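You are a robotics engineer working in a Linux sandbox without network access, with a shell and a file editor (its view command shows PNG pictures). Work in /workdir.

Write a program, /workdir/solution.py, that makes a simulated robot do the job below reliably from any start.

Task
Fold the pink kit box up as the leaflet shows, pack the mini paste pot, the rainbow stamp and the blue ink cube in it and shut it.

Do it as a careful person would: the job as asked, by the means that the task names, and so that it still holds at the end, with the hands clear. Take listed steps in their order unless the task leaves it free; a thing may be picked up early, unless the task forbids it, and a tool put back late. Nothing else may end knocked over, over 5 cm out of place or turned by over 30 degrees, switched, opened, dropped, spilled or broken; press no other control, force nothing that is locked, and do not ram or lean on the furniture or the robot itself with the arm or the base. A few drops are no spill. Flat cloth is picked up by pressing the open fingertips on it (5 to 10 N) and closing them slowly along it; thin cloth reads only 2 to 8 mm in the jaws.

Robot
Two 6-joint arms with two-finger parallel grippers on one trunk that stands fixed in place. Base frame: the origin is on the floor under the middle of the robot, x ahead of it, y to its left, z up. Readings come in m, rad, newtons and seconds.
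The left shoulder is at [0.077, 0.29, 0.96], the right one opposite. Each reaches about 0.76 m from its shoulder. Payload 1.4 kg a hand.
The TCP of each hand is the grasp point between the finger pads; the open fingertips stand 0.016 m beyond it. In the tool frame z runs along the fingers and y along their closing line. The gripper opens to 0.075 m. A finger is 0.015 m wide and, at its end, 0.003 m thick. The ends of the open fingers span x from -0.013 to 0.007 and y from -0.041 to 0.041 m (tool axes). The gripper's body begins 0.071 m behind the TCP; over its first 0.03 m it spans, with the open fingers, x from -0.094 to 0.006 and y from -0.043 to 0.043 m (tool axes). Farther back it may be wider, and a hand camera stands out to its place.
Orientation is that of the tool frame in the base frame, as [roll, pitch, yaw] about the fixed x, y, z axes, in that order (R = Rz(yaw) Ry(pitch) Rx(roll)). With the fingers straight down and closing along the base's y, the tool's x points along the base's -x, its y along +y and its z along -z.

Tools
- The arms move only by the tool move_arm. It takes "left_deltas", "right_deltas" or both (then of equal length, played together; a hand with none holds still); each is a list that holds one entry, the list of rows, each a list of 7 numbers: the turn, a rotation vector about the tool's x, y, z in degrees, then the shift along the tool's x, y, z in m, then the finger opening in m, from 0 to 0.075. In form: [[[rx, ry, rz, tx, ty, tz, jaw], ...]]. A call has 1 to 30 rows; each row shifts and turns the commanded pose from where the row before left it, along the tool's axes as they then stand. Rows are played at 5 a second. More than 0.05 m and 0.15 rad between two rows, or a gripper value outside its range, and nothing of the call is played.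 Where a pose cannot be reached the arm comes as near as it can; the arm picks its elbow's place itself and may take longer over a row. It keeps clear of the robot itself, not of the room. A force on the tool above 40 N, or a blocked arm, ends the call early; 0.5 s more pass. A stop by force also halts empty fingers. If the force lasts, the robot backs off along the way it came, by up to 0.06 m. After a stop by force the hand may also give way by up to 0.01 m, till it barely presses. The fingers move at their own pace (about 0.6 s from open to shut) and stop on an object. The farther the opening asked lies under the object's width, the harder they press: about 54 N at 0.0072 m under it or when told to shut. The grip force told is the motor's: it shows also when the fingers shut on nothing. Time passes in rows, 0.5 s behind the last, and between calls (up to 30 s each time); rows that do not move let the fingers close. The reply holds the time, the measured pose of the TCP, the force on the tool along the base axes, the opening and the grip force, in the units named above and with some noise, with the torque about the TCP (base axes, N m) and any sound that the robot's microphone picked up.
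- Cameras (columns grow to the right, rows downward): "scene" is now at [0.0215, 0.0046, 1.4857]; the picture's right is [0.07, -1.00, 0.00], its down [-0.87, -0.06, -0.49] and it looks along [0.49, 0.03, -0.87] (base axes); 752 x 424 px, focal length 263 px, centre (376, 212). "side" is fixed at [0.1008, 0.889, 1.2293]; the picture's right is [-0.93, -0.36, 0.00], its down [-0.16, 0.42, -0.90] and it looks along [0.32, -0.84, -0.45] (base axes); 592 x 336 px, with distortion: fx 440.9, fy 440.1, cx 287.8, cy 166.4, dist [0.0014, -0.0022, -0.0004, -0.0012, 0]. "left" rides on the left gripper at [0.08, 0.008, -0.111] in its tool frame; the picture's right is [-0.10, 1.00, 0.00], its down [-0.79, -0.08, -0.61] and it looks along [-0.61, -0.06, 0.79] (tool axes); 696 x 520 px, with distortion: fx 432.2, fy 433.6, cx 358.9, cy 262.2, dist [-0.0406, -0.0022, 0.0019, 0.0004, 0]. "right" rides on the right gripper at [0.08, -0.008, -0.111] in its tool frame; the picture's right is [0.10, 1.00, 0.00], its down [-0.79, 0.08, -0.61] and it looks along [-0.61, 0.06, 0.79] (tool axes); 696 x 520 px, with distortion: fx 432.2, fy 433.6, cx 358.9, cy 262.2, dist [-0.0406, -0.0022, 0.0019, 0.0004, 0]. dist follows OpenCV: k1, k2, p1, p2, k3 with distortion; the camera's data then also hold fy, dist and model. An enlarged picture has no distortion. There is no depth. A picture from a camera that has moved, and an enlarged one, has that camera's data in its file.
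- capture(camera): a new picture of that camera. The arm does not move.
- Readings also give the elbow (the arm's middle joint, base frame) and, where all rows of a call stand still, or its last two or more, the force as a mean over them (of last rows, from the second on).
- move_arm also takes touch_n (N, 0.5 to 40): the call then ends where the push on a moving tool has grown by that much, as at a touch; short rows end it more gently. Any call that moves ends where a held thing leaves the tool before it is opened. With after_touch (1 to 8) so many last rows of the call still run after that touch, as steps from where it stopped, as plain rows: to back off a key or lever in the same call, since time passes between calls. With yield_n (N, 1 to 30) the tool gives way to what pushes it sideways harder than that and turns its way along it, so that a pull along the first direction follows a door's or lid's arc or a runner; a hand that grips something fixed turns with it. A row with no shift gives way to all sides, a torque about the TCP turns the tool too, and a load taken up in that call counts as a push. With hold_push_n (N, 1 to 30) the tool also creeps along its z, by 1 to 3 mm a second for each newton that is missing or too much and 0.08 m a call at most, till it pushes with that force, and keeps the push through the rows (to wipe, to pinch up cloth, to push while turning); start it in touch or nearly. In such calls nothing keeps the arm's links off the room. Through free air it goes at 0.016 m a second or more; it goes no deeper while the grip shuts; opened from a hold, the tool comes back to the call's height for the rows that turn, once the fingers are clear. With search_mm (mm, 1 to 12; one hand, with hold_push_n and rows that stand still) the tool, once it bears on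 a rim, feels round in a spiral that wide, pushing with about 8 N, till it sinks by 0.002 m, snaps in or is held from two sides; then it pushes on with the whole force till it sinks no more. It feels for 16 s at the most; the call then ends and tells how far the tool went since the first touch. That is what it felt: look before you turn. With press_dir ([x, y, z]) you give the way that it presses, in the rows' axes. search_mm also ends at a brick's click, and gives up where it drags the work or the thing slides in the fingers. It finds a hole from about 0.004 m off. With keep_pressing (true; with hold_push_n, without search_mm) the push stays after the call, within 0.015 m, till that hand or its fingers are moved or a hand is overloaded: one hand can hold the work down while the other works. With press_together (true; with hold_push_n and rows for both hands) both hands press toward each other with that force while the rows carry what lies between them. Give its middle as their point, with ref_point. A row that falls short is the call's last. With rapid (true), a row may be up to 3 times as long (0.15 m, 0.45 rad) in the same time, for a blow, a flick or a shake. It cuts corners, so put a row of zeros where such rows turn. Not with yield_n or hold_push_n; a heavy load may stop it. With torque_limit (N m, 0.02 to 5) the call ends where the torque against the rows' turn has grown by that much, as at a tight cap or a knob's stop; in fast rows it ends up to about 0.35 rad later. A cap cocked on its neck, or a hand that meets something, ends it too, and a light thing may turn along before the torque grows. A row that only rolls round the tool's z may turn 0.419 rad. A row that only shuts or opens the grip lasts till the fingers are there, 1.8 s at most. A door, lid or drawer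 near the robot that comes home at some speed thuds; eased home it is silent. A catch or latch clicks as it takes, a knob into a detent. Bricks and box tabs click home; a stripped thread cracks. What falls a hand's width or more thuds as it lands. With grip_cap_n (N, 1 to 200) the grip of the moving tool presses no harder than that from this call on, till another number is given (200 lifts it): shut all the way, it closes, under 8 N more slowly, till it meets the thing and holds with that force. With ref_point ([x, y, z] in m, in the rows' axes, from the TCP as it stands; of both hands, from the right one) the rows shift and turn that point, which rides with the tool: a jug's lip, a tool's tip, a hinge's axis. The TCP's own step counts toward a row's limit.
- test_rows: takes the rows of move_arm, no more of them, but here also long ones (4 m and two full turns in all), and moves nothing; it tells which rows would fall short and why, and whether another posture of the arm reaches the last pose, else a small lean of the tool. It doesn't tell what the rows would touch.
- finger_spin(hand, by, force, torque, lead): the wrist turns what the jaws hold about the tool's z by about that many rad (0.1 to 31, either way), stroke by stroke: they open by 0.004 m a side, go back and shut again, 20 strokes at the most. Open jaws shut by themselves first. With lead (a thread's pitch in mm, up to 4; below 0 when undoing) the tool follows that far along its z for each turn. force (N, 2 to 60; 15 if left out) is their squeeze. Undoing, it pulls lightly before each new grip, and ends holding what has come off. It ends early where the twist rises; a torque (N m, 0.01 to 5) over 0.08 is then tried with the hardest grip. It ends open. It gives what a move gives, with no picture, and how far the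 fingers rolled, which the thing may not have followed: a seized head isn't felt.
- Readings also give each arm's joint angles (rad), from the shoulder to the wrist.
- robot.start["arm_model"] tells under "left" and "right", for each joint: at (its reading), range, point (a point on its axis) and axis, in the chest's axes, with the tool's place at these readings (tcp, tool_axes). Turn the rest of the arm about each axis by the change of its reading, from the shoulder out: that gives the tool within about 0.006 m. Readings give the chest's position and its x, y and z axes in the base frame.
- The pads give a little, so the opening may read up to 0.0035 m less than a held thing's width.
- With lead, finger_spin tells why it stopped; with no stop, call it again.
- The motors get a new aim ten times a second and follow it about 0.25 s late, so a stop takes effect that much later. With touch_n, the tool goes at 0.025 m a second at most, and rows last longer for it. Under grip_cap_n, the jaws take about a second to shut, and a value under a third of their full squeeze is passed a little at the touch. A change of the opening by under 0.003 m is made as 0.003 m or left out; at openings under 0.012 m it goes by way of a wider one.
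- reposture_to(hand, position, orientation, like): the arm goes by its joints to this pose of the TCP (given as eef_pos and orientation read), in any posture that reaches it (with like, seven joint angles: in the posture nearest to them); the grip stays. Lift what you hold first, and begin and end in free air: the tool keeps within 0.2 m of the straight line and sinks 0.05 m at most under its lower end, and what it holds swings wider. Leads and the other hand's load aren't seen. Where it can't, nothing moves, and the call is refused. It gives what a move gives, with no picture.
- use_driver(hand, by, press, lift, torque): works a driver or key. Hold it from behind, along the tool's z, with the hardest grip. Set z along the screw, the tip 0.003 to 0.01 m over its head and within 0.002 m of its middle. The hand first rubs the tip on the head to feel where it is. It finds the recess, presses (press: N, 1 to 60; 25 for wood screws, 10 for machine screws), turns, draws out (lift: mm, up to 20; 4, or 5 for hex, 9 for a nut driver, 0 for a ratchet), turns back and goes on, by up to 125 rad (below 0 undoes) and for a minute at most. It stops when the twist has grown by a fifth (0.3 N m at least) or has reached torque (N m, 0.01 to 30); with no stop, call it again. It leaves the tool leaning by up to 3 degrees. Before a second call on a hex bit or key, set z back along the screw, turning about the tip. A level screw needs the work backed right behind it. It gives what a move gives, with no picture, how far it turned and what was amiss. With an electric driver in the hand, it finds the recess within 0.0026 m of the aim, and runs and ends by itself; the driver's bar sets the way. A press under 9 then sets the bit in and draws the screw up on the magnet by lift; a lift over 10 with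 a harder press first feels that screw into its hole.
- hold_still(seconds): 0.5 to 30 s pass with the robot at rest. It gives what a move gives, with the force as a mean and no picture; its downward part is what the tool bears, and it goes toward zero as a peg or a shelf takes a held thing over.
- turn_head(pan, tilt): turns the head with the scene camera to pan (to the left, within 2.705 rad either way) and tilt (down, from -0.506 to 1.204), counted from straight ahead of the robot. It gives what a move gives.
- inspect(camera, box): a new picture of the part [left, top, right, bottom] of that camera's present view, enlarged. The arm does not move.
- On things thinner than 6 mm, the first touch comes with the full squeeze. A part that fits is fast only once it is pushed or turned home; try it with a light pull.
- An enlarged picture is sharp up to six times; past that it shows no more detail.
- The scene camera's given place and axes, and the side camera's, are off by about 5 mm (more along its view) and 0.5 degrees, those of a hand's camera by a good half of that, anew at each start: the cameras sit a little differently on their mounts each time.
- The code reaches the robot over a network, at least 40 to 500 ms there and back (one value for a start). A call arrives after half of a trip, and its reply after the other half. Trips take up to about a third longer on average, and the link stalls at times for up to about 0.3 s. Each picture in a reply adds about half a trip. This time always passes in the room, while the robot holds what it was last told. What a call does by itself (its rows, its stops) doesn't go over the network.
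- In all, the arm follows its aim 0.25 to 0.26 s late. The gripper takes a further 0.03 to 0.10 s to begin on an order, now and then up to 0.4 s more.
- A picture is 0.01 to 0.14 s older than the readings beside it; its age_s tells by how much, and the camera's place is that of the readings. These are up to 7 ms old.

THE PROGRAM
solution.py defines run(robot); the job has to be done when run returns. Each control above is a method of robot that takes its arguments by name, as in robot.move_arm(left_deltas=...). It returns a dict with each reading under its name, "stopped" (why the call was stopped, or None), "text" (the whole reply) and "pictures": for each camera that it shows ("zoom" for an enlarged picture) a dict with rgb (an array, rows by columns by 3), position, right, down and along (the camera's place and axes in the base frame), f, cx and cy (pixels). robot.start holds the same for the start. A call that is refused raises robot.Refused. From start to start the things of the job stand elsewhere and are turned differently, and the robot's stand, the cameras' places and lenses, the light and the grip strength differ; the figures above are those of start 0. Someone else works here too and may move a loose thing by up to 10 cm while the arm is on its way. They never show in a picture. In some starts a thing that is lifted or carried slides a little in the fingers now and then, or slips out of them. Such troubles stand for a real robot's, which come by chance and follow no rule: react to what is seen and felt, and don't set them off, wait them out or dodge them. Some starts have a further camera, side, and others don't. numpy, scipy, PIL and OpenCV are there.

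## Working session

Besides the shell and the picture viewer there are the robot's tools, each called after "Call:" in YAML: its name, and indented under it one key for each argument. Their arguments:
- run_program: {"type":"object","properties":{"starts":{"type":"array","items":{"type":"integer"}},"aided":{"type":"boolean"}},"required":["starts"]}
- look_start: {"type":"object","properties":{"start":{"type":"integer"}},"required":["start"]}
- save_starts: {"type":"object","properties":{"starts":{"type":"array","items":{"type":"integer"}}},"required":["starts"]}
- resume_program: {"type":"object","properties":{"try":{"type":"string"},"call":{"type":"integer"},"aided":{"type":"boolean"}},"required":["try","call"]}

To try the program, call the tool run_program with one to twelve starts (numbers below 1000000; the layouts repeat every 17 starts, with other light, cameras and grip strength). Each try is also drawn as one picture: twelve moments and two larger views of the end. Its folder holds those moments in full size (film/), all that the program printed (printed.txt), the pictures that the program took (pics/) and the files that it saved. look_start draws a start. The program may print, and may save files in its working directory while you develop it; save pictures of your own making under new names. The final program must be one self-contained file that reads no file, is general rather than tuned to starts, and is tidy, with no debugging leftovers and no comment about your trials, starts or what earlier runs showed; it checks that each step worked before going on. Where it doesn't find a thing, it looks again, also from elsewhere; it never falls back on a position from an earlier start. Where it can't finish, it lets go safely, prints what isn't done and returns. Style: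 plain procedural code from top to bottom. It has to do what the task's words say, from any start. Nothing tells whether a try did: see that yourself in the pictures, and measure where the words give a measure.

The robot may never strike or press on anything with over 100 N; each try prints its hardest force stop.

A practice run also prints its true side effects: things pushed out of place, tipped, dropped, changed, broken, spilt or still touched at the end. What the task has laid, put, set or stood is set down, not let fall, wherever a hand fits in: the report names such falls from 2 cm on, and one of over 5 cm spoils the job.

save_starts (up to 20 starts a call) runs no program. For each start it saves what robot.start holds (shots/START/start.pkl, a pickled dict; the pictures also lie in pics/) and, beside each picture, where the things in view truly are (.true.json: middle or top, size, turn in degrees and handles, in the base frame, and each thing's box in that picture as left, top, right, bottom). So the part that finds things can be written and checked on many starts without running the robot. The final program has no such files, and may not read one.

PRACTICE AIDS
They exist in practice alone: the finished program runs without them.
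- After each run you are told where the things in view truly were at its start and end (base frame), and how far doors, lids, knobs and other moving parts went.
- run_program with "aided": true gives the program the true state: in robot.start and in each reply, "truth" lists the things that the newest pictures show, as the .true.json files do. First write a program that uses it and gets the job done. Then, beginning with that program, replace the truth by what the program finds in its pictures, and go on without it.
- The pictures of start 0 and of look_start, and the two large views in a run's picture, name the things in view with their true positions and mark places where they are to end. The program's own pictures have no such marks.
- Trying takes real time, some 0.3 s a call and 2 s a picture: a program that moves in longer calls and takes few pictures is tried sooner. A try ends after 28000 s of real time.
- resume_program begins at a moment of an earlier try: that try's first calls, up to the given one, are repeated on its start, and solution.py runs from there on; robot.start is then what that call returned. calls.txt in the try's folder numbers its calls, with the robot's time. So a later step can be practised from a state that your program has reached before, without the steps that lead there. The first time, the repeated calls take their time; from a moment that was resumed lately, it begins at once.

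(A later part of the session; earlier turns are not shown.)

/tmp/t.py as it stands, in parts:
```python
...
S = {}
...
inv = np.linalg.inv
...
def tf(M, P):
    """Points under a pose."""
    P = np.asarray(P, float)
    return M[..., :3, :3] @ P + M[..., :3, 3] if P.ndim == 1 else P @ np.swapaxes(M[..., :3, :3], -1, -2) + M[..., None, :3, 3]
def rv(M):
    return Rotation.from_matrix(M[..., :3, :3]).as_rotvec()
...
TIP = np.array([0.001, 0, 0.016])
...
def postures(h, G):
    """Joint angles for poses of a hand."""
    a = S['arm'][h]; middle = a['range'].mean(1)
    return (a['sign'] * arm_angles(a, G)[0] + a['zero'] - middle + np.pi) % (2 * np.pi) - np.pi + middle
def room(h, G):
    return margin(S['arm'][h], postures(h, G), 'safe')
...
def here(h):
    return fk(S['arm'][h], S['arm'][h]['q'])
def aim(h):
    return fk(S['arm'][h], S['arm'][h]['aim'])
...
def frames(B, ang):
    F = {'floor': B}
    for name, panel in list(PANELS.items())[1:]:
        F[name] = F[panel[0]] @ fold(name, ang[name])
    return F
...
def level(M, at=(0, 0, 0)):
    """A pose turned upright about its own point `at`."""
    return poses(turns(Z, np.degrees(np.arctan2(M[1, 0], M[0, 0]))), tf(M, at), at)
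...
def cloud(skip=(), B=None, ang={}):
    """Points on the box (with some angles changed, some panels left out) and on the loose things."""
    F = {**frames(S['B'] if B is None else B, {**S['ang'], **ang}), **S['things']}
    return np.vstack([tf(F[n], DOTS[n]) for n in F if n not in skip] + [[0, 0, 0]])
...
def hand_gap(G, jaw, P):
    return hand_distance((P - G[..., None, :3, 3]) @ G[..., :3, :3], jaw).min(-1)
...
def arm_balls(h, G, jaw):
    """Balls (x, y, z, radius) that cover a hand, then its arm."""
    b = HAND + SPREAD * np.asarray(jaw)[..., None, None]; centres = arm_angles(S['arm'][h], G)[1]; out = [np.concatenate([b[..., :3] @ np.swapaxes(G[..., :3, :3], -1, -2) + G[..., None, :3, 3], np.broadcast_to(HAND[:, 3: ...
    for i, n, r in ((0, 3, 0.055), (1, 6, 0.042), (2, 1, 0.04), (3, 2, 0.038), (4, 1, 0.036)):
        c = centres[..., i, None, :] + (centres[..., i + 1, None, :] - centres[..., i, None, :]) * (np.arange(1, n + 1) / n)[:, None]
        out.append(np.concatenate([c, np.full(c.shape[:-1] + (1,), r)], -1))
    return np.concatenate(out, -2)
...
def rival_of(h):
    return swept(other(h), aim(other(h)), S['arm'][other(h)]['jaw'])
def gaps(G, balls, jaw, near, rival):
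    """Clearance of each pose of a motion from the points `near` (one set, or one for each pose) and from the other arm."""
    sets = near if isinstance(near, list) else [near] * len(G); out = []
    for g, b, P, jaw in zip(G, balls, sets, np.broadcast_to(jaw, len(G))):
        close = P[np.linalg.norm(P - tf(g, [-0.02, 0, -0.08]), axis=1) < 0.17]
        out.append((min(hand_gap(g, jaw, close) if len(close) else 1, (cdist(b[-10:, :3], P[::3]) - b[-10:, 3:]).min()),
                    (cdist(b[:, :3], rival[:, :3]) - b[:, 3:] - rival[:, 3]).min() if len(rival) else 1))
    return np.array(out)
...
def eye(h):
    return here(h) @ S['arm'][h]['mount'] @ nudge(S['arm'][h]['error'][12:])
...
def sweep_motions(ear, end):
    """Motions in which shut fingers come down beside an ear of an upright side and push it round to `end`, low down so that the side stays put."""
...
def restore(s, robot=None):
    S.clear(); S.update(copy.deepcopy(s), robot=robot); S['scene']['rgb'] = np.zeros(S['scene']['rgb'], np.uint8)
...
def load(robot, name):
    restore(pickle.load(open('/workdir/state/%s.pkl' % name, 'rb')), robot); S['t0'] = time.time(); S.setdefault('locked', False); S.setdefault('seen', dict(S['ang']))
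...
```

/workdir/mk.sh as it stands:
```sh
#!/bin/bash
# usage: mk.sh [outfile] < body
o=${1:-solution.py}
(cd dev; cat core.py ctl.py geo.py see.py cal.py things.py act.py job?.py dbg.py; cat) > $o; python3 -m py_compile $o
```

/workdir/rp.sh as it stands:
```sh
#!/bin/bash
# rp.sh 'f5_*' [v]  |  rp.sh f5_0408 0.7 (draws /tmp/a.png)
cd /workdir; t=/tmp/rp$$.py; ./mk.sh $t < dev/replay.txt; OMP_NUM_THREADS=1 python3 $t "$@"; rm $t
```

View /tmp/a.png

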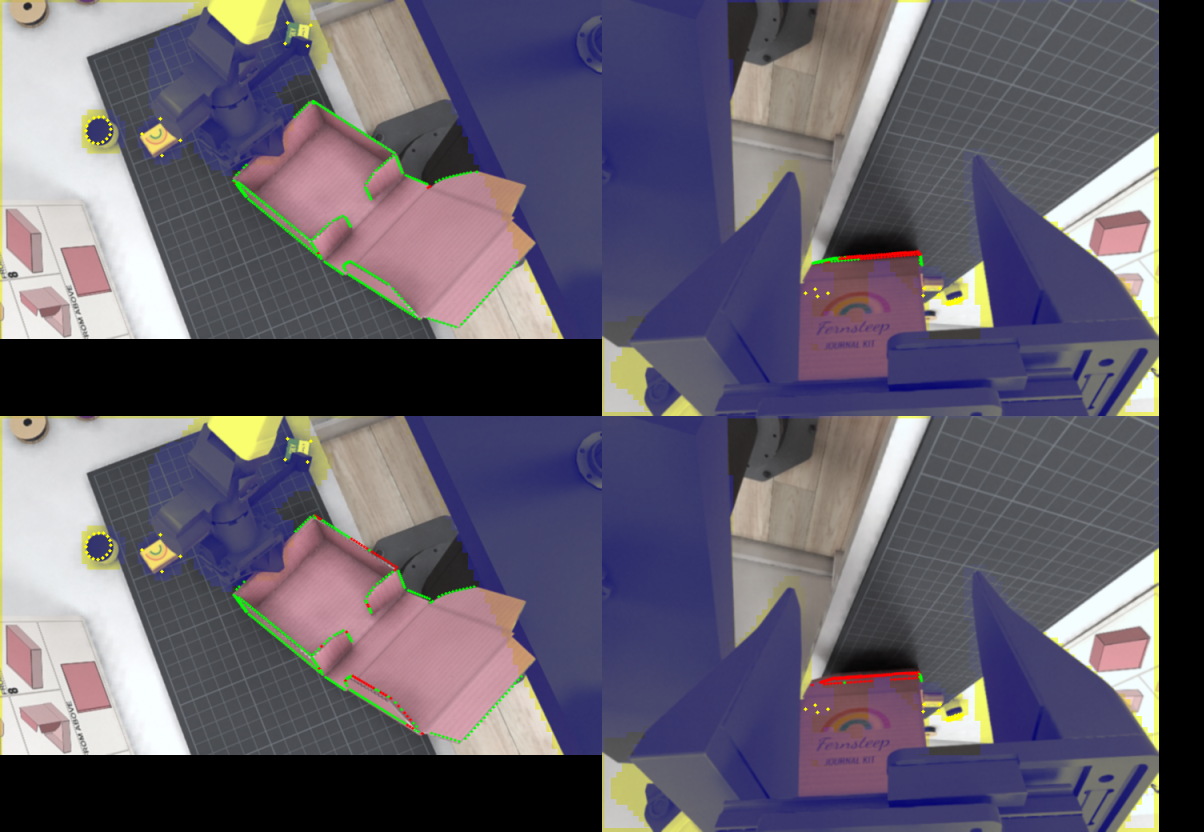

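```bash
cd /workdir && ./rp.sh g2_0417 0.8; sed -n 417,430p runs/058_start19/calls.txt | tr '\n' ';'; cat > /tmp/b.txt <<'E'
for f in ('g10_0452','g12_0485','g12_0509','g8_0460','g15_0414'):
    d=pickle.load(open('/workdir/data/%s.pkl'%f,'rb')); restore(d['prior']); n,held=S['held']['right']
    Bp=here('right')@inv(held)@inv(frames(np.eye(4),S['ang'])[n]); D=inv(d['M']['B'])@Bp
    print(f,(D[:3,3]*1e3).round(),np.degrees(rv(D)).round(1),'fw',d['ang'].get('front wall'),'true z',d['M']['B'][2,3].round(4),np.degrees(rv(inv(level(d['M']['B']))@d['M']['B'])).round(1))
d=pickle.load(open('/workdir/data/g2_0417.pkl','rb')); restore(d['prior']); ear='right back ear'
G, cost, push, states = sweep_motions(ear, 166); i=np.abs(G[:,0]-aim('left')).max((1,2)).argmin(); A=inv(S['B'])@G[i]
print(A[0,:3,2].round(2),A[0,:3,0].round(2)); print(tf(A,TIP).round(3).T); print([round(float(hand_gap(G[i,j],0,cloud([],*states[max(0,j-2)]))),4) for j in range(12)]); print(np.degrees(postures('left',G[i]))[[0,1,11]].round(), room('left',G[i]).round(2))
print(gaps(G[i],arm_balls('left',G[i],0),0,cloud(),rival_of('left'))[:,1].round(3))
E
./mk.sh /tmp/t.py < /tmp/b.txt; python3 /tmp/t.py
```

```text
g2_0417 l look_again B 2/0.2>2/0.2 
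0 bad of 1 0.7 s each
417 809.4 s capture;418 812.2 s move_arm;419 813.2 s move_arm;420 814.1 s move_arm;421 815.0 s move_arm;422 815.9 s move_arm;423 816.7 s move_arm;424 817.6 s move_arm;425 820.5 s move_arm;426 821.6 s move_arm;427 822.7 s move_arm;428 823.8 s move_arm;429 824.8 s move_arm;430 830.5 s hold_still;g10_0452 [ -1.  -3. -10.] [-6.5  0.1  0. ] fw 89.6 true z 0.7442 [ 6.   0.1 -0. ]
g12_0485 [ 0. -1.  0.] [0.3 0.4 0.1] fw 89.5 true z 0.7779 [27.7  0.4 -0.1]
g12_0509 [-0. -1. -6.] [ 0.4  0.6 -0.1] fw 89.5 true z 0.7837 [28.5 -0.2  0. ]
g8_0460 [-3. -1. -2.] [-0.8  0.  -0.2] fw 89.5 true z 0.7867 [35. -0.  0.]
g15_0414 [-1. -2. -0.] [-0.8  0.7 -0.3] fw 89.5 true z 0.7877 [35.2 -0.3  0.1]
[ 0.14 -0.63 -0.77] [ 0.83  0.49 -0.25]
[[0.035 0.045 0.043 0.04  0.04  0.041 0.043 0.046 0.05  0.055 0.061 0.067]
 [0.148 0.108 0.096 0.085 0.078 0.071 0.065 0.059 0.053 0.048 0.044 0.041]
 [0.063 0.013 0.013 0.013 0.013 0.013 0.013 0.013 0.013 0.013 0.013 0.013]]
[0.0533, 0.0104, 0.0016, 0.0006, 0.0019, 0.0017, 0.0011, 0.0012, 0.0018, 0.0023, 0.0025, 0.0025]
[[ 21.   7. 153. -16.  70. -92.]
 [ 26.  26. 146. -30.  73. -88.]
 [ 30.  34. 130. -22.  75. -85.]] [0.37 0.48 0.51 0.54 0.57 0.59 0.59 0.6  0.6  0.59 0.59 0.58]
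[0.176 0.133 0.121 0.111 0.104 0.097 0.091 0.084 0.078 0.073 0.069 0.066]
```

View /tmp/a.png

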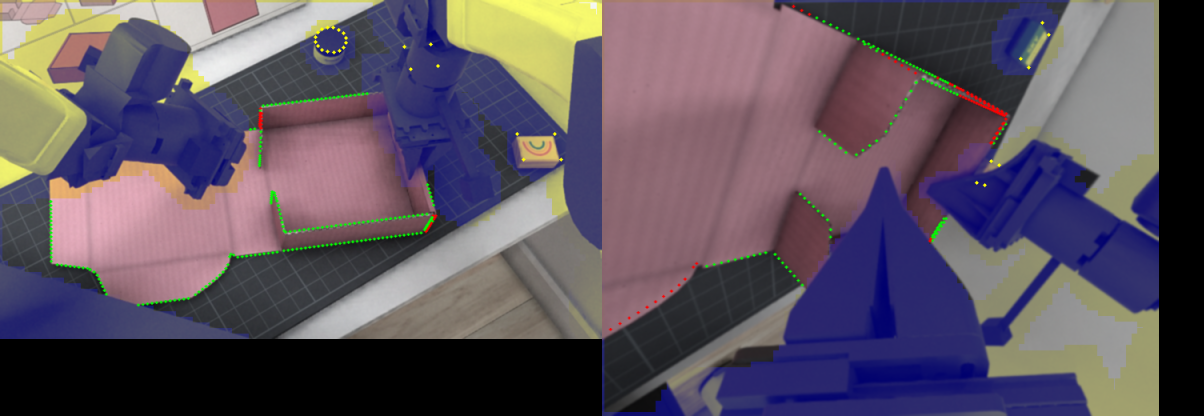

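```bash
cd /workdir && ls && wc dev/*.py dev/*.txt && cat mk.sh && cat dev/fresh.txt && cat lg.sh && cat dev/ed.py
```

```text
__pycache__
alltruth.py
data
dev
dev_ctx3
dev_ctx6
dev_ctx7
geo.py
lg.sh
mk.sh
off.sh
pics
rp.sh
runs
shots
solution.py
start0
state
v.sh
   164   1896  12354 dev/act.py
    39    266   1880 dev/base0.py
    28    282   2118 dev/cal.py
    60    712   4586 dev/cal0.py
    22     76   1247 dev/cam.py
   111   1024   6716 dev/core.py
   125   1287   9065 dev/ctl.py
   107   1032   7896 dev/dbg.py
     5     20    209 dev/dumps.py
     8     23    336 dev/ed.py
    41    155   2546 dev/fitcol.py
   143   1577  10691 dev/geo.py
   181   2548  16361 dev/job1.py
    58    753   5107 dev/job2.py
    81   1017   7042 dev/job3.py
    56   1003   6511 dev/job4.py
    83    831   6000 dev/job5.py
    28     84   1431 dev/kin.py
    15     61   1042 dev/plot.py
   155   2114  13744 dev/see.py
     8     25    306 dev/shots.py
    76   1114   7040 dev/things.py
    58    173   3966 dev/vis0.py
    28    150   2458 dev/vt.py
     6     24    290 dev/all.txt
     2     10    112 dev/fresh.txt
    28    222   2124 dev/replay.txt
    17     84   1981 dev/shoehorn_body.txt
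  1733  18563 135159 total
#!/bin/bash
# usage: mk.sh [outfile] < body
o=${1:-solution.py}
(cd dev; cat core.py ctl.py geo.py see.py cal.py things.py act.py job?.py dbg.py; cat) > $o; python3 -m py_compile $o
def run(robot):
    guard(lambda: (begin(robot, 'g', crutch=True, reps=['shut', 'open', 'pressed']), do_job()))
#!/bin/bash
# lg.sh tag : short digest of the logs
for f in /workdir/data/log_$1*.txt; do echo "-- $(basename $f .txt)"; grep -E "BAD|Trouble|TROUBLE|STOP|HEARD|Error|gauge" $f | cut -c1-${2:-130}; grep "^OK" $f | tail -1 | cut -c1-150; done
def ed(f, *pairs):
    p='/workdir/dev/'+f+'.py'; s=open(p).read()
    for a,b in zip(pairs[::2],pairs[1::2]):
        if isinstance(a,tuple):
            i=s.index(a[0]); j=s.index(a[1],i+1) if a[1] else len(s); s=s[:i]+b+s[j:]
        else:
            assert s.count(a)==1,(f,a,s.count(a)); s=s.replace(a,b)
    open(p,'w').write(s)
```

```bash
cd /workdir && cat dev/core.py dev/ctl.py
```

```text
import numpy as np, cv2
from scipy.optimize import least_squares
from scipy.spatial.distance import cdist
from scipy.spatial.transform import Rotation
H = ('left', 'right')
S = {}
X, Y, Z = np.eye(3)
DOWN = np.diag([-1., 1, -1])
class Trouble(Exception):
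    """A step did not go as it should."""
# ---- poses (all of these take one or many) ---------------------------------------------
inv = np.linalg.inv
def unit(v):
    return v / np.maximum(1e-9, np.linalg.norm(v, axis=-1, keepdims=True))
def dot(a, b):
    return (a * b).sum(-1, keepdims=True)
def grid(*axes):
    return [a.ravel() for a in np.meshgrid(*[np.array(a, float) for a in axes])]
def turns(axis, deg):
    """Rotation matrices about one axis."""
    K = np.cross(np.eye(3), unit(np.array(axis, float))); t = np.radians(deg)[..., None, None]
    return np.eye(3) + np.sin(t) * K + (1 - np.cos(t)) * (K @ K)
def poses(R, p, at=(0, 0, 0)):
    """Poses with the rotations R whose own point `at` lies on p."""
    p = p - (R @ np.array(at, float)[..., None])[..., 0]; G = np.zeros(p.shape[:-1] + (4, 4))
    G[..., :3, :3] = R; G[..., :3, 3] = p; G[..., 3, 3] = 1
    return G
def tf(M, P):
    """Points under a pose."""
    P = np.asarray(P, float)
    return M[..., :3, :3] @ P + M[..., :3, 3] if P.ndim == 1 else P @ np.swapaxes(M[..., :3, :3], -1, -2) + M[..., None, :3, 3]
def rv(M):
    return Rotation.from_matrix(M[..., :3, :3]).as_rotvec()
def Rv(v):
    return Rotation.from_rotvec(v).as_matrix()
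def nudge(x):
    """Poses from rotation vectors and shifts."""
    return poses(Rv(x[..., :3]), x[..., 3:6])
def moved(G, d):
    return poses(G[..., :3, :3], G[..., :3, 3] + d)
def backed(G, d):
    """Poses of a tool drawn back along its fingers."""
    return moved(G, -d * G[..., :3, 2])
def between(A, B, t, at=(0, 0, 0)):
    return poses(A[:3, :3] @ Rv(rv(inv(A) @ B) * t), tf(A, at) * (1 - t) + tf(B, at) * t, at)
def apart(A, B, at=(0, 0, 0)):
    """How far two poses differ: metres and degrees."""
    return np.linalg.norm(tf(A, at) - tf(B, at)), np.degrees(np.linalg.norm(rv(inv(A) @ B)))
# ---- the arms' kinematics ------------------------------------------------------------------
JOINTS = [0, 1, 3, 4, 5, 6]
TIP = np.array([0.001, 0, 0.016])
WRIST = np.array([-0.044, 0, -0.166])
def make_arm(start, h):
    m = start['arm_model'][h]; chest = np.array(start['chest position'])
    a = dict(at=np.array(m['at'])[JOINTS], range=np.array(m['range'])[JOINTS], point=np.array(m['point'])[JOINTS] + chest, axis=unit(np.array(m['axis'])[JOINTS]),
             tool=poses(Rv(rv(np.array(m['tool_axes']).T)), m['tcp'] + chest), screw=np.zeros((6, 4, 4)), error=np.zeros(18))
    a['screw'][:, :3, :3] = np.cross(np.eye(3), a['axis'][:, None]); a['screw'][:, :3, 3] = np.cross(a['point'], a['axis'])
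    angles, _, axes = arm_angles(a, a['tool']); a['sign'] = np.sign(dot(axes, a['axis'])[:, 0]); a['zero'] = a['at'] - a['sign'] * angles
    a['safe'] = a['range'] + np.outer([0, 0, 0, 0, 1, 0], [0.15, -0.15]); a['safe'][2, 0] = a['zero'][2] + 0.3
    return a
def chain(a, q):
    """The tool's pose for the joint angles q, a point on each joint's axis, and the axes."""
    t = (np.asarray(q) - a['at'])[..., None, None]; M = np.eye(4) + np.sin(t) * a['screw'] + (1 - np.cos(t)) * (a['screw'] @ a['screw'])
    for i in range(1, 6): M[..., i, :, :] = M[..., i - 1, :, :] @ M[..., i, :, :]
    return M[..., 5, :, :] @ a['tool'], np.einsum('...ij,...j', M[..., :3, :3], a['point']) + M[..., :3, 3], np.einsum('...ij,...j', M[..., :3, :3], a['axis'])
def fk(a, q):
    return chain(a, q)[0]
def ik(a, G, q):
    """Joint angles near q that put the tool at G."""
    for _ in range(30):
        M, P, A = chain(a, q); e = np.r_[G[:3, 3] - M[:3, 3], 0.2 * rv(G @ inv(M))]
        if np.linalg.norm(e) < 2e-5: break
        J = np.c_[np.cross(A, M[:3, 3] - P), 0.2 * A].T; d = np.linalg.solve(J.T @ J + 1e-5 * np.eye(6), J.T @ e)
        q = q + d * min(1, 0.5 / np.abs(d).max())
    return q
def arm_angles(a, G):
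    """Plain geometric angles that put the tool at the poses G, the arm's joint centres, and its axes."""
    W = tf(G, WRIST); x, z = G[..., :3, 0], G[..., :3, 2]; base = a['point'][0]
    psi = np.arctan2(W[..., 1] - base[1], W[..., 0] - base[0]); u = np.stack([np.cos(psi), np.sin(psi), 0 * psi], -1); n = np.cross(Z, u)
    pitch = np.arctan2((z * u).sum(-1), z[..., 2]) % (2 * np.pi) - np.pi / 2
    e = np.cos(pitch)[..., None] * u - np.sin(pitch)[..., None] * Z; across = np.cross(e, n)
    shoulder = np.r_[base[:2], a['point'][1][2]] + 0.02 * u; J4 = W - 0.0742 * e; d = J4 - shoulder
    L1, L2 = np.linalg.norm(np.diff(a['point'][1:4], axis=0), axis=1); D = np.linalg.norm(d, axis=-1); dip = np.arctan2(-d[..., 2], (d * u).sum(-1))
    upper = dip - np.arccos(np.clip((L1 ** 2 + D ** 2 - L2 ** 2) / (2 * L1 * D), -1, 1)); lower = dip + np.arccos(np.clip((L2 ** 2 + D ** 2 - L1 ** 2) / (2 * L2 * D), -1, 1))
    elbow = shoulder + L1 * (np.cos(upper)[..., None] * u - np.sin(upper)[..., None] * Z)
    angles = np.stack([psi, upper, lower - upper, pitch - lower, np.arcsin(np.clip((z * n).sum(-1), -1, 1)), np.arctan2((x * np.cross(z, across)).sum(-1), (x * across).sum(-1))], -1)
    return angles, np.stack([shoulder, elbow, J4, J4 + 0.05 * across, W + 0.05 * across, W], -2), np.stack([Z + 0 * u, n, n, n, across, z], -2)
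def misread(a, q, error=None):
    """How far the joints truly stand from the readings q: by an offset each, and as if the arm's foot were a little displaced."""
    error = a['error'] if error is None else error; _, P, A = chain(a, q)
    J = np.swapaxes(np.concatenate([A, np.cross(A, a['point'][0] - P)], -1), -1, -2)
    d = np.linalg.solve(J + 1e-9 * np.eye(6), np.broadcast_to(error[6:12, None], J.shape[:-1] + (1,)))[..., 0]
    return error[:6] + d * 0.15 / np.maximum(0.15, np.abs(d).max(-1, keepdims=True))
def as_read(a, q, rounds=6):
    """The readings at which the joints truly stand at q."""
    read = q - a['error'][:6]
    for _ in range(rounds): read = q - misread(a, read)
    return read
def margin(a, q, limits='range'):
    """How far the joints stay from their limits, both truly and by their readings."""
    inside = lambda q: np.minimum(q - a[limits][:, 0], a[limits][:, 1] - q).min(-1); room = np.array(inside(q)); k = room > 0
    room[k] = np.minimum(room[k], inside(as_read(a, q[k], 1)))
    return room
def postures(h, G):
    """Joint angles for poses of a hand."""
    a = S['arm'][h]; middle = a['range'].mean(1)
    return (a['sign'] * arm_angles(a, G)[0] + a['zero'] - middle + np.pi) % (2 * np.pi) - np.pi + middle
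def room(h, G):
    return margin(S['arm'][h], postures(h, G), 'safe')
def other(h):
    return 'left' if h == 'right' else 'right'
# ---- driving the soft arms ---------------------------------------------------------------
BAND = np.radians([0.28, 1.0, 0.75, 0.6, 0.5, 0.45])  # how far friction keeps each joint from its command
PLAY = np.radians([0.11, 0.06, 0.03, 0.04, 0.06, 0.03])
FLEX = np.radians([0, 0.045, 0.03, 0.25, 0.4, 0])
STIFF = np.array([75, 75, 75, 11, 10, 8.])
def sag(a, q):
    """How far the links hang from their motors under their own weight."""
    M, P, A = chain(a, q); middles = np.array([*(P[1:4] + P[2:5]) / 2, P[5], tf(M, [-0.04, 0, -0.09])]); weights = np.array([14.4, 9.6, 4.6, 3.9, 6.9])
    torque = np.array([0] + [np.cross(weights[j - 1:] @ (middles[j - 1:] - P[j]), -Z) @ A[j] for j in range(1, 6)])
    return FLEX * torque + np.radians([0, 0, 0, 0.1, 0.07, 0.1]) * np.tanh(torque / 0.08)
def setup(robot):
    S.update(robot=robot, arm={h: make_arm(robot.start, h) for h in H}, held={}, things={}, missing=set(SIZES), seen=dict(FLAT), heard='', locked=False)
    S['balance'] = {c: white_balance(robot.start['pictures'][c]['rgb']) for c in ('scene', *H)}; take(robot.start, H)
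    for h, a in S['arm'].items(): a.update(up=BAND + PLAY, down=-BAND - PLAY, jaw=min(0.075, gap(h)), mount=inv(read_pose(robot.start, h)) @ camera_pose(robot.start['pictures'][h]))
def read_pose(reply, h):
    return poses(Rotation.from_euler('xyz', reply[h + '_orientation']).as_matrix(), np.array(reply[h + '_eef_pos']))
def take(reply, stopped=()):
    """Take in a reply's readings; the hands that were stopped are now told to stay where they are."""
    S['r'] = reply
    for h, a in S['arm'].items():
        a['read'] = ik(a, read_pose(reply, h), np.array(reply[h + '_joint angles'])[JOINTS])
        if h in stopped: a['sent'] = a['read']
        q = a['read'] + misread(a, a['read']); a['cmd'] = a['sent'] + misread(a, a['sent']); a['sag'] = sag(a, q)
        a['give'] = a['sag'] - PLAY * np.clip(2 * (a['cmd'] - q) / BAND, -1, 1); a['q'] = q + a['give']
        if h in stopped: a.update(aim=a['q'], push=np.zeros(3))
def call(control, **arguments):
    """Use one of the robot's controls, and note the sounds in its reply."""
    try: reply = getattr(S['robot'], control)(**arguments)
    except S['robot'].Refused as refusal: raise Trouble(refusal)
    S['heard'] += ' '.join(line for line in reply['text'].split('\n') if 'heard' in line); logcall(control, reply)
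    return reply
def attempt(action, *arguments):
    """Do something that may fail; says whether it went well."""
    try: action(*arguments)
    except (Trouble, ValueError, IndexError) as trouble: print('Trouble:', trouble); note(*[t.name for t in traceback.extract_tb(trouble.__traceback__)][1:]); return False
    return True
def dwell(seconds):
    take(call('hold_still', seconds=seconds))
def here(h):
    return fk(S['arm'][h], S['arm'][h]['q'])
def aim(h):
    return fk(S['arm'][h], S['arm'][h]['aim'])
def miss(h):
    return tf(here(h), TIP) - tf(aim(h), TIP)
def lag(a):
    return a['cmd'] + a['sag'] - a['q']
def gap(h):
    return S['r'][h + '_finger_gap']
def play(rows, **options):
    """Play rows of six joint readings and an opening for each hand."""
    while len(next(iter(rows.values()))):
        deltas = {}
        for h, r in rows.items():
            a = S['arm'][h]; G = fk(a, np.vstack([a['sent'], r[:30, :6]])); D = inv(G[:-1]) @ G[1:]
            deltas[h + '_deltas'] = [np.c_[np.degrees(rv(D)), D[:, :3, 3], np.clip(r[:30, 6], 0, 0.075)].tolist()]
        try: reply = call('move_arm', **deltas, **options)
        except Trouble:
            for h in rows: S['arm'][h]['aim'] = S['arm'][h]['q']
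            raise
        why = str(reply['stopped'] or ''); short = [line for line in reply['text'].split('\n') if 'out of reach' in line]
        for h, r in rows.items(): S['arm'][h].update(sent=r[:30][-1, :6], jaw=r[:30][-1, 6])
        if 'left the tool' in why:
            for h in rows: S['arm'][h]['sent'] = ik(S['arm'][h], read_pose(reply, h), S['arm'][h]['read'])
            take(reply); rows = {h: r[int(why.split('row ')[1].split()[0]) - 1:] for h, r in rows.items()}
        elif why or short: take(reply, rows); raise Trouble(why + ' '.join(short))
        else: take(reply); rows = {h: r[30:] for h, r in rows.items()}
def send(commands, **options):
    """Send lists of (joint command, opening) to the hands, cut into rows that are short enough."""
    n = max(len(c) for c in commands.values()); rows = {}; cuts = np.ones(n, int)
    for h, c in commands.items():
        a = S['arm'][h]; c = c + c[-1:] * (n - len(c)); read = np.clip(as_read(a, np.array([q for q, _ in c])), a['range'][:, 0] + 0.004, a['range'][:, 1] - 0.004)
        rows[h] = np.vstack([a['sent'], read]); G = fk(a, rows[h]); D = inv(G[:-1]) @ G[1:]
        cuts = np.maximum(cuts, np.maximum(np.linalg.norm(D[:, :3, 3], axis=1) / 0.045, np.linalg.norm(rv(D), axis=1) / 0.135).astype(int) + 1)
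    for h, r in rows.items():
        jaws = [jaw for _, jaw in commands[h]]
        rows[h] = np.array([np.r_[r[k] + (r[k + 1] - r[k]) * (i + 1) / cuts[k], jaws[min(k, len(jaws) - 1)]] for k in range(n) for i in range(cuts[k])])
    play(rows, **options)
def grip(h, opening, newton=None):
    send({h: [(S['arm'][h]['cmd'], opening)]}, **({} if newton is None else {'grip_cap_n': newton}))
def tip_jacobian(a, q):
    M, P, A = chain(a, q)
    return np.cross(A, tf(M, TIP) - P).T
def lead(a, path, push):
    """Joint commands for a joint path, led by the lag from friction and by the push to be exerted (one for the end, or one for each point)."""
    middle, half = (a['up'] + a['down']) / 2, (a['up'] - a['down']) / 2; push = np.array(push, float); out = []
    drag, last = (a['drag'], a['aim']) if a['push'].any() else (np.clip((lag(a) - middle) / half, -1, 1), a['q'])
    if push.ndim == 1: push = [a['push'] + (push - a['push']) * min(1, (k + 1) / min(3, len(path))) for k in range(len(path))]
    for q, force in zip(path, push):
        drag = np.clip(drag + (q - last) / (0.12 * half), -1, 1); last = q
        out.append(q - sag(a, q) + middle + drag * half + force @ tip_jacobian(a, q) / STIFF)
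    a.update(push=np.array(force), drag=drag, aim=path[-1])
    return out
def run_joints(paths, jaws={}, push={}):
    send({h: list(zip(lead(S['arm'][h], p, push.get(h, [0, 0, 0])), np.broadcast_to(jaws.get(h, S['arm'][h]['jaw']), len(p)))) for h, p in paths.items()})
def swing(h, stops, jaw):
    """Go through free air by way of these joint angles, and learn from it how far each joint lags."""
    a = S['arm'][h]; path = joint_path([a['aim']] + list(stops)); run_joints({h: list(path)}, {h: jaw})
    d = path[-1] - path[max(0, len(path) - 3)]; e = np.clip(lag(a), -2.5 * BAND, 2.5 * BAND)
    a['up'] = a['up'] + 0.25 * (e - a['up']) * (d > BAND); a['down'] = a['down'] + 0.25 * (e - a['down']) * (d < -BAND)
    short = np.maximum(0, BAND - (a['up'] - a['down'])) / 2; a['up'] = a['up'] + short; a['down'] = a['down'] - short
def joint_path(stops, step=0.08):
    return np.vstack([np.vstack([np.linspace(a, b, int(np.abs(b - a).max() / step) + 2)[1:], b]) for a, b in zip(stops[:-1], stops[1:])])[:-1]
def line(step=0.01, turn=5, jaws={}, push={}, **ways):
    """Straight moves of the fingertips through poses; both hands keep in step from pose to pose."""
    ways = {h: [aim(h)] + (w if isinstance(w, list) else [w]) for h, w in ways.items()}
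    n = max(len(w) for w in ways.values()); ways = {h: w + w[-1:] * (n - len(w)) for h, w in ways.items()}
    cuts = [max(1, *[int(np.ceil(max(np.array(apart(w[k - 1], w[k], TIP)) / [step, turn]) - 1e-6)) for w in ways.values()]) for k in range(1, n)]; paths = {}
    for h, w in ways.items():
        a = S['arm'][h]; G = np.array([between(w[k], w[k + 1], i / cut, TIP) for k, cut in enumerate(cuts) for i in range(1, cut + 1)]); path = [a['aim']]
        for g in G: path.append(ik(a, g, path[-1]))
        paths[h] = np.array(path[1:])
        if np.abs(fk(a, paths[h]) - G).max() > 0.003 or margin(a, paths[h]).min() < min(0, margin(a, a['aim']) - 0.005): raise Trouble('the %s hand cannot reach so far' % h)
    run_joints(paths, jaws, push)
FEW_JOINTS = [[0], [1], [2], [3], [4], [0, 1], [0, 2], [0, 3], [1, 4], [2, 4], [3, 4], [1, 2], [1, 3], [2, 3], [0, 1, 2], [0, 1, 3], [0, 2, 3], [1, 2, 4], [1, 3, 4], [2, 3, 4]]
def settle(h, within=0.0008):
    """Bring the fingertip onto its aim, moving as few joints as will do."""
    a = S['arm'][h]
    for _ in range(6):
        if np.linalg.norm(miss(h)) < within: break
        J = tip_jacobian(a, a['q']); e = a['aim'] - a['q']; tries = []
        for k in FEW_JOINTS:
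            d = np.zeros(6); d[k] = np.linalg.solve(J[:, k].T @ J[:, k] + 0.0009 * np.eye(len(k)), 0.0009 * e[k] - miss(h) @ J[:, k])
            tries.append((np.sum((J @ d + miss(h)) ** 2) + 0.0009 * np.sum((d - e) ** 2) + np.sum((0.14 * BAND[k] * J[:, k]) ** 2), d))
        d = min(tries, key=lambda t: t[0])[1]; now = lag(a)
        send({h: [(a['q'] - a['sag'] + d + np.select([d > 0, d < 0], [np.maximum(now, 0.9 * a['up']), np.minimum(now, 0.9 * a['down'])], 0.6 * now), a['jaw'])]})
```

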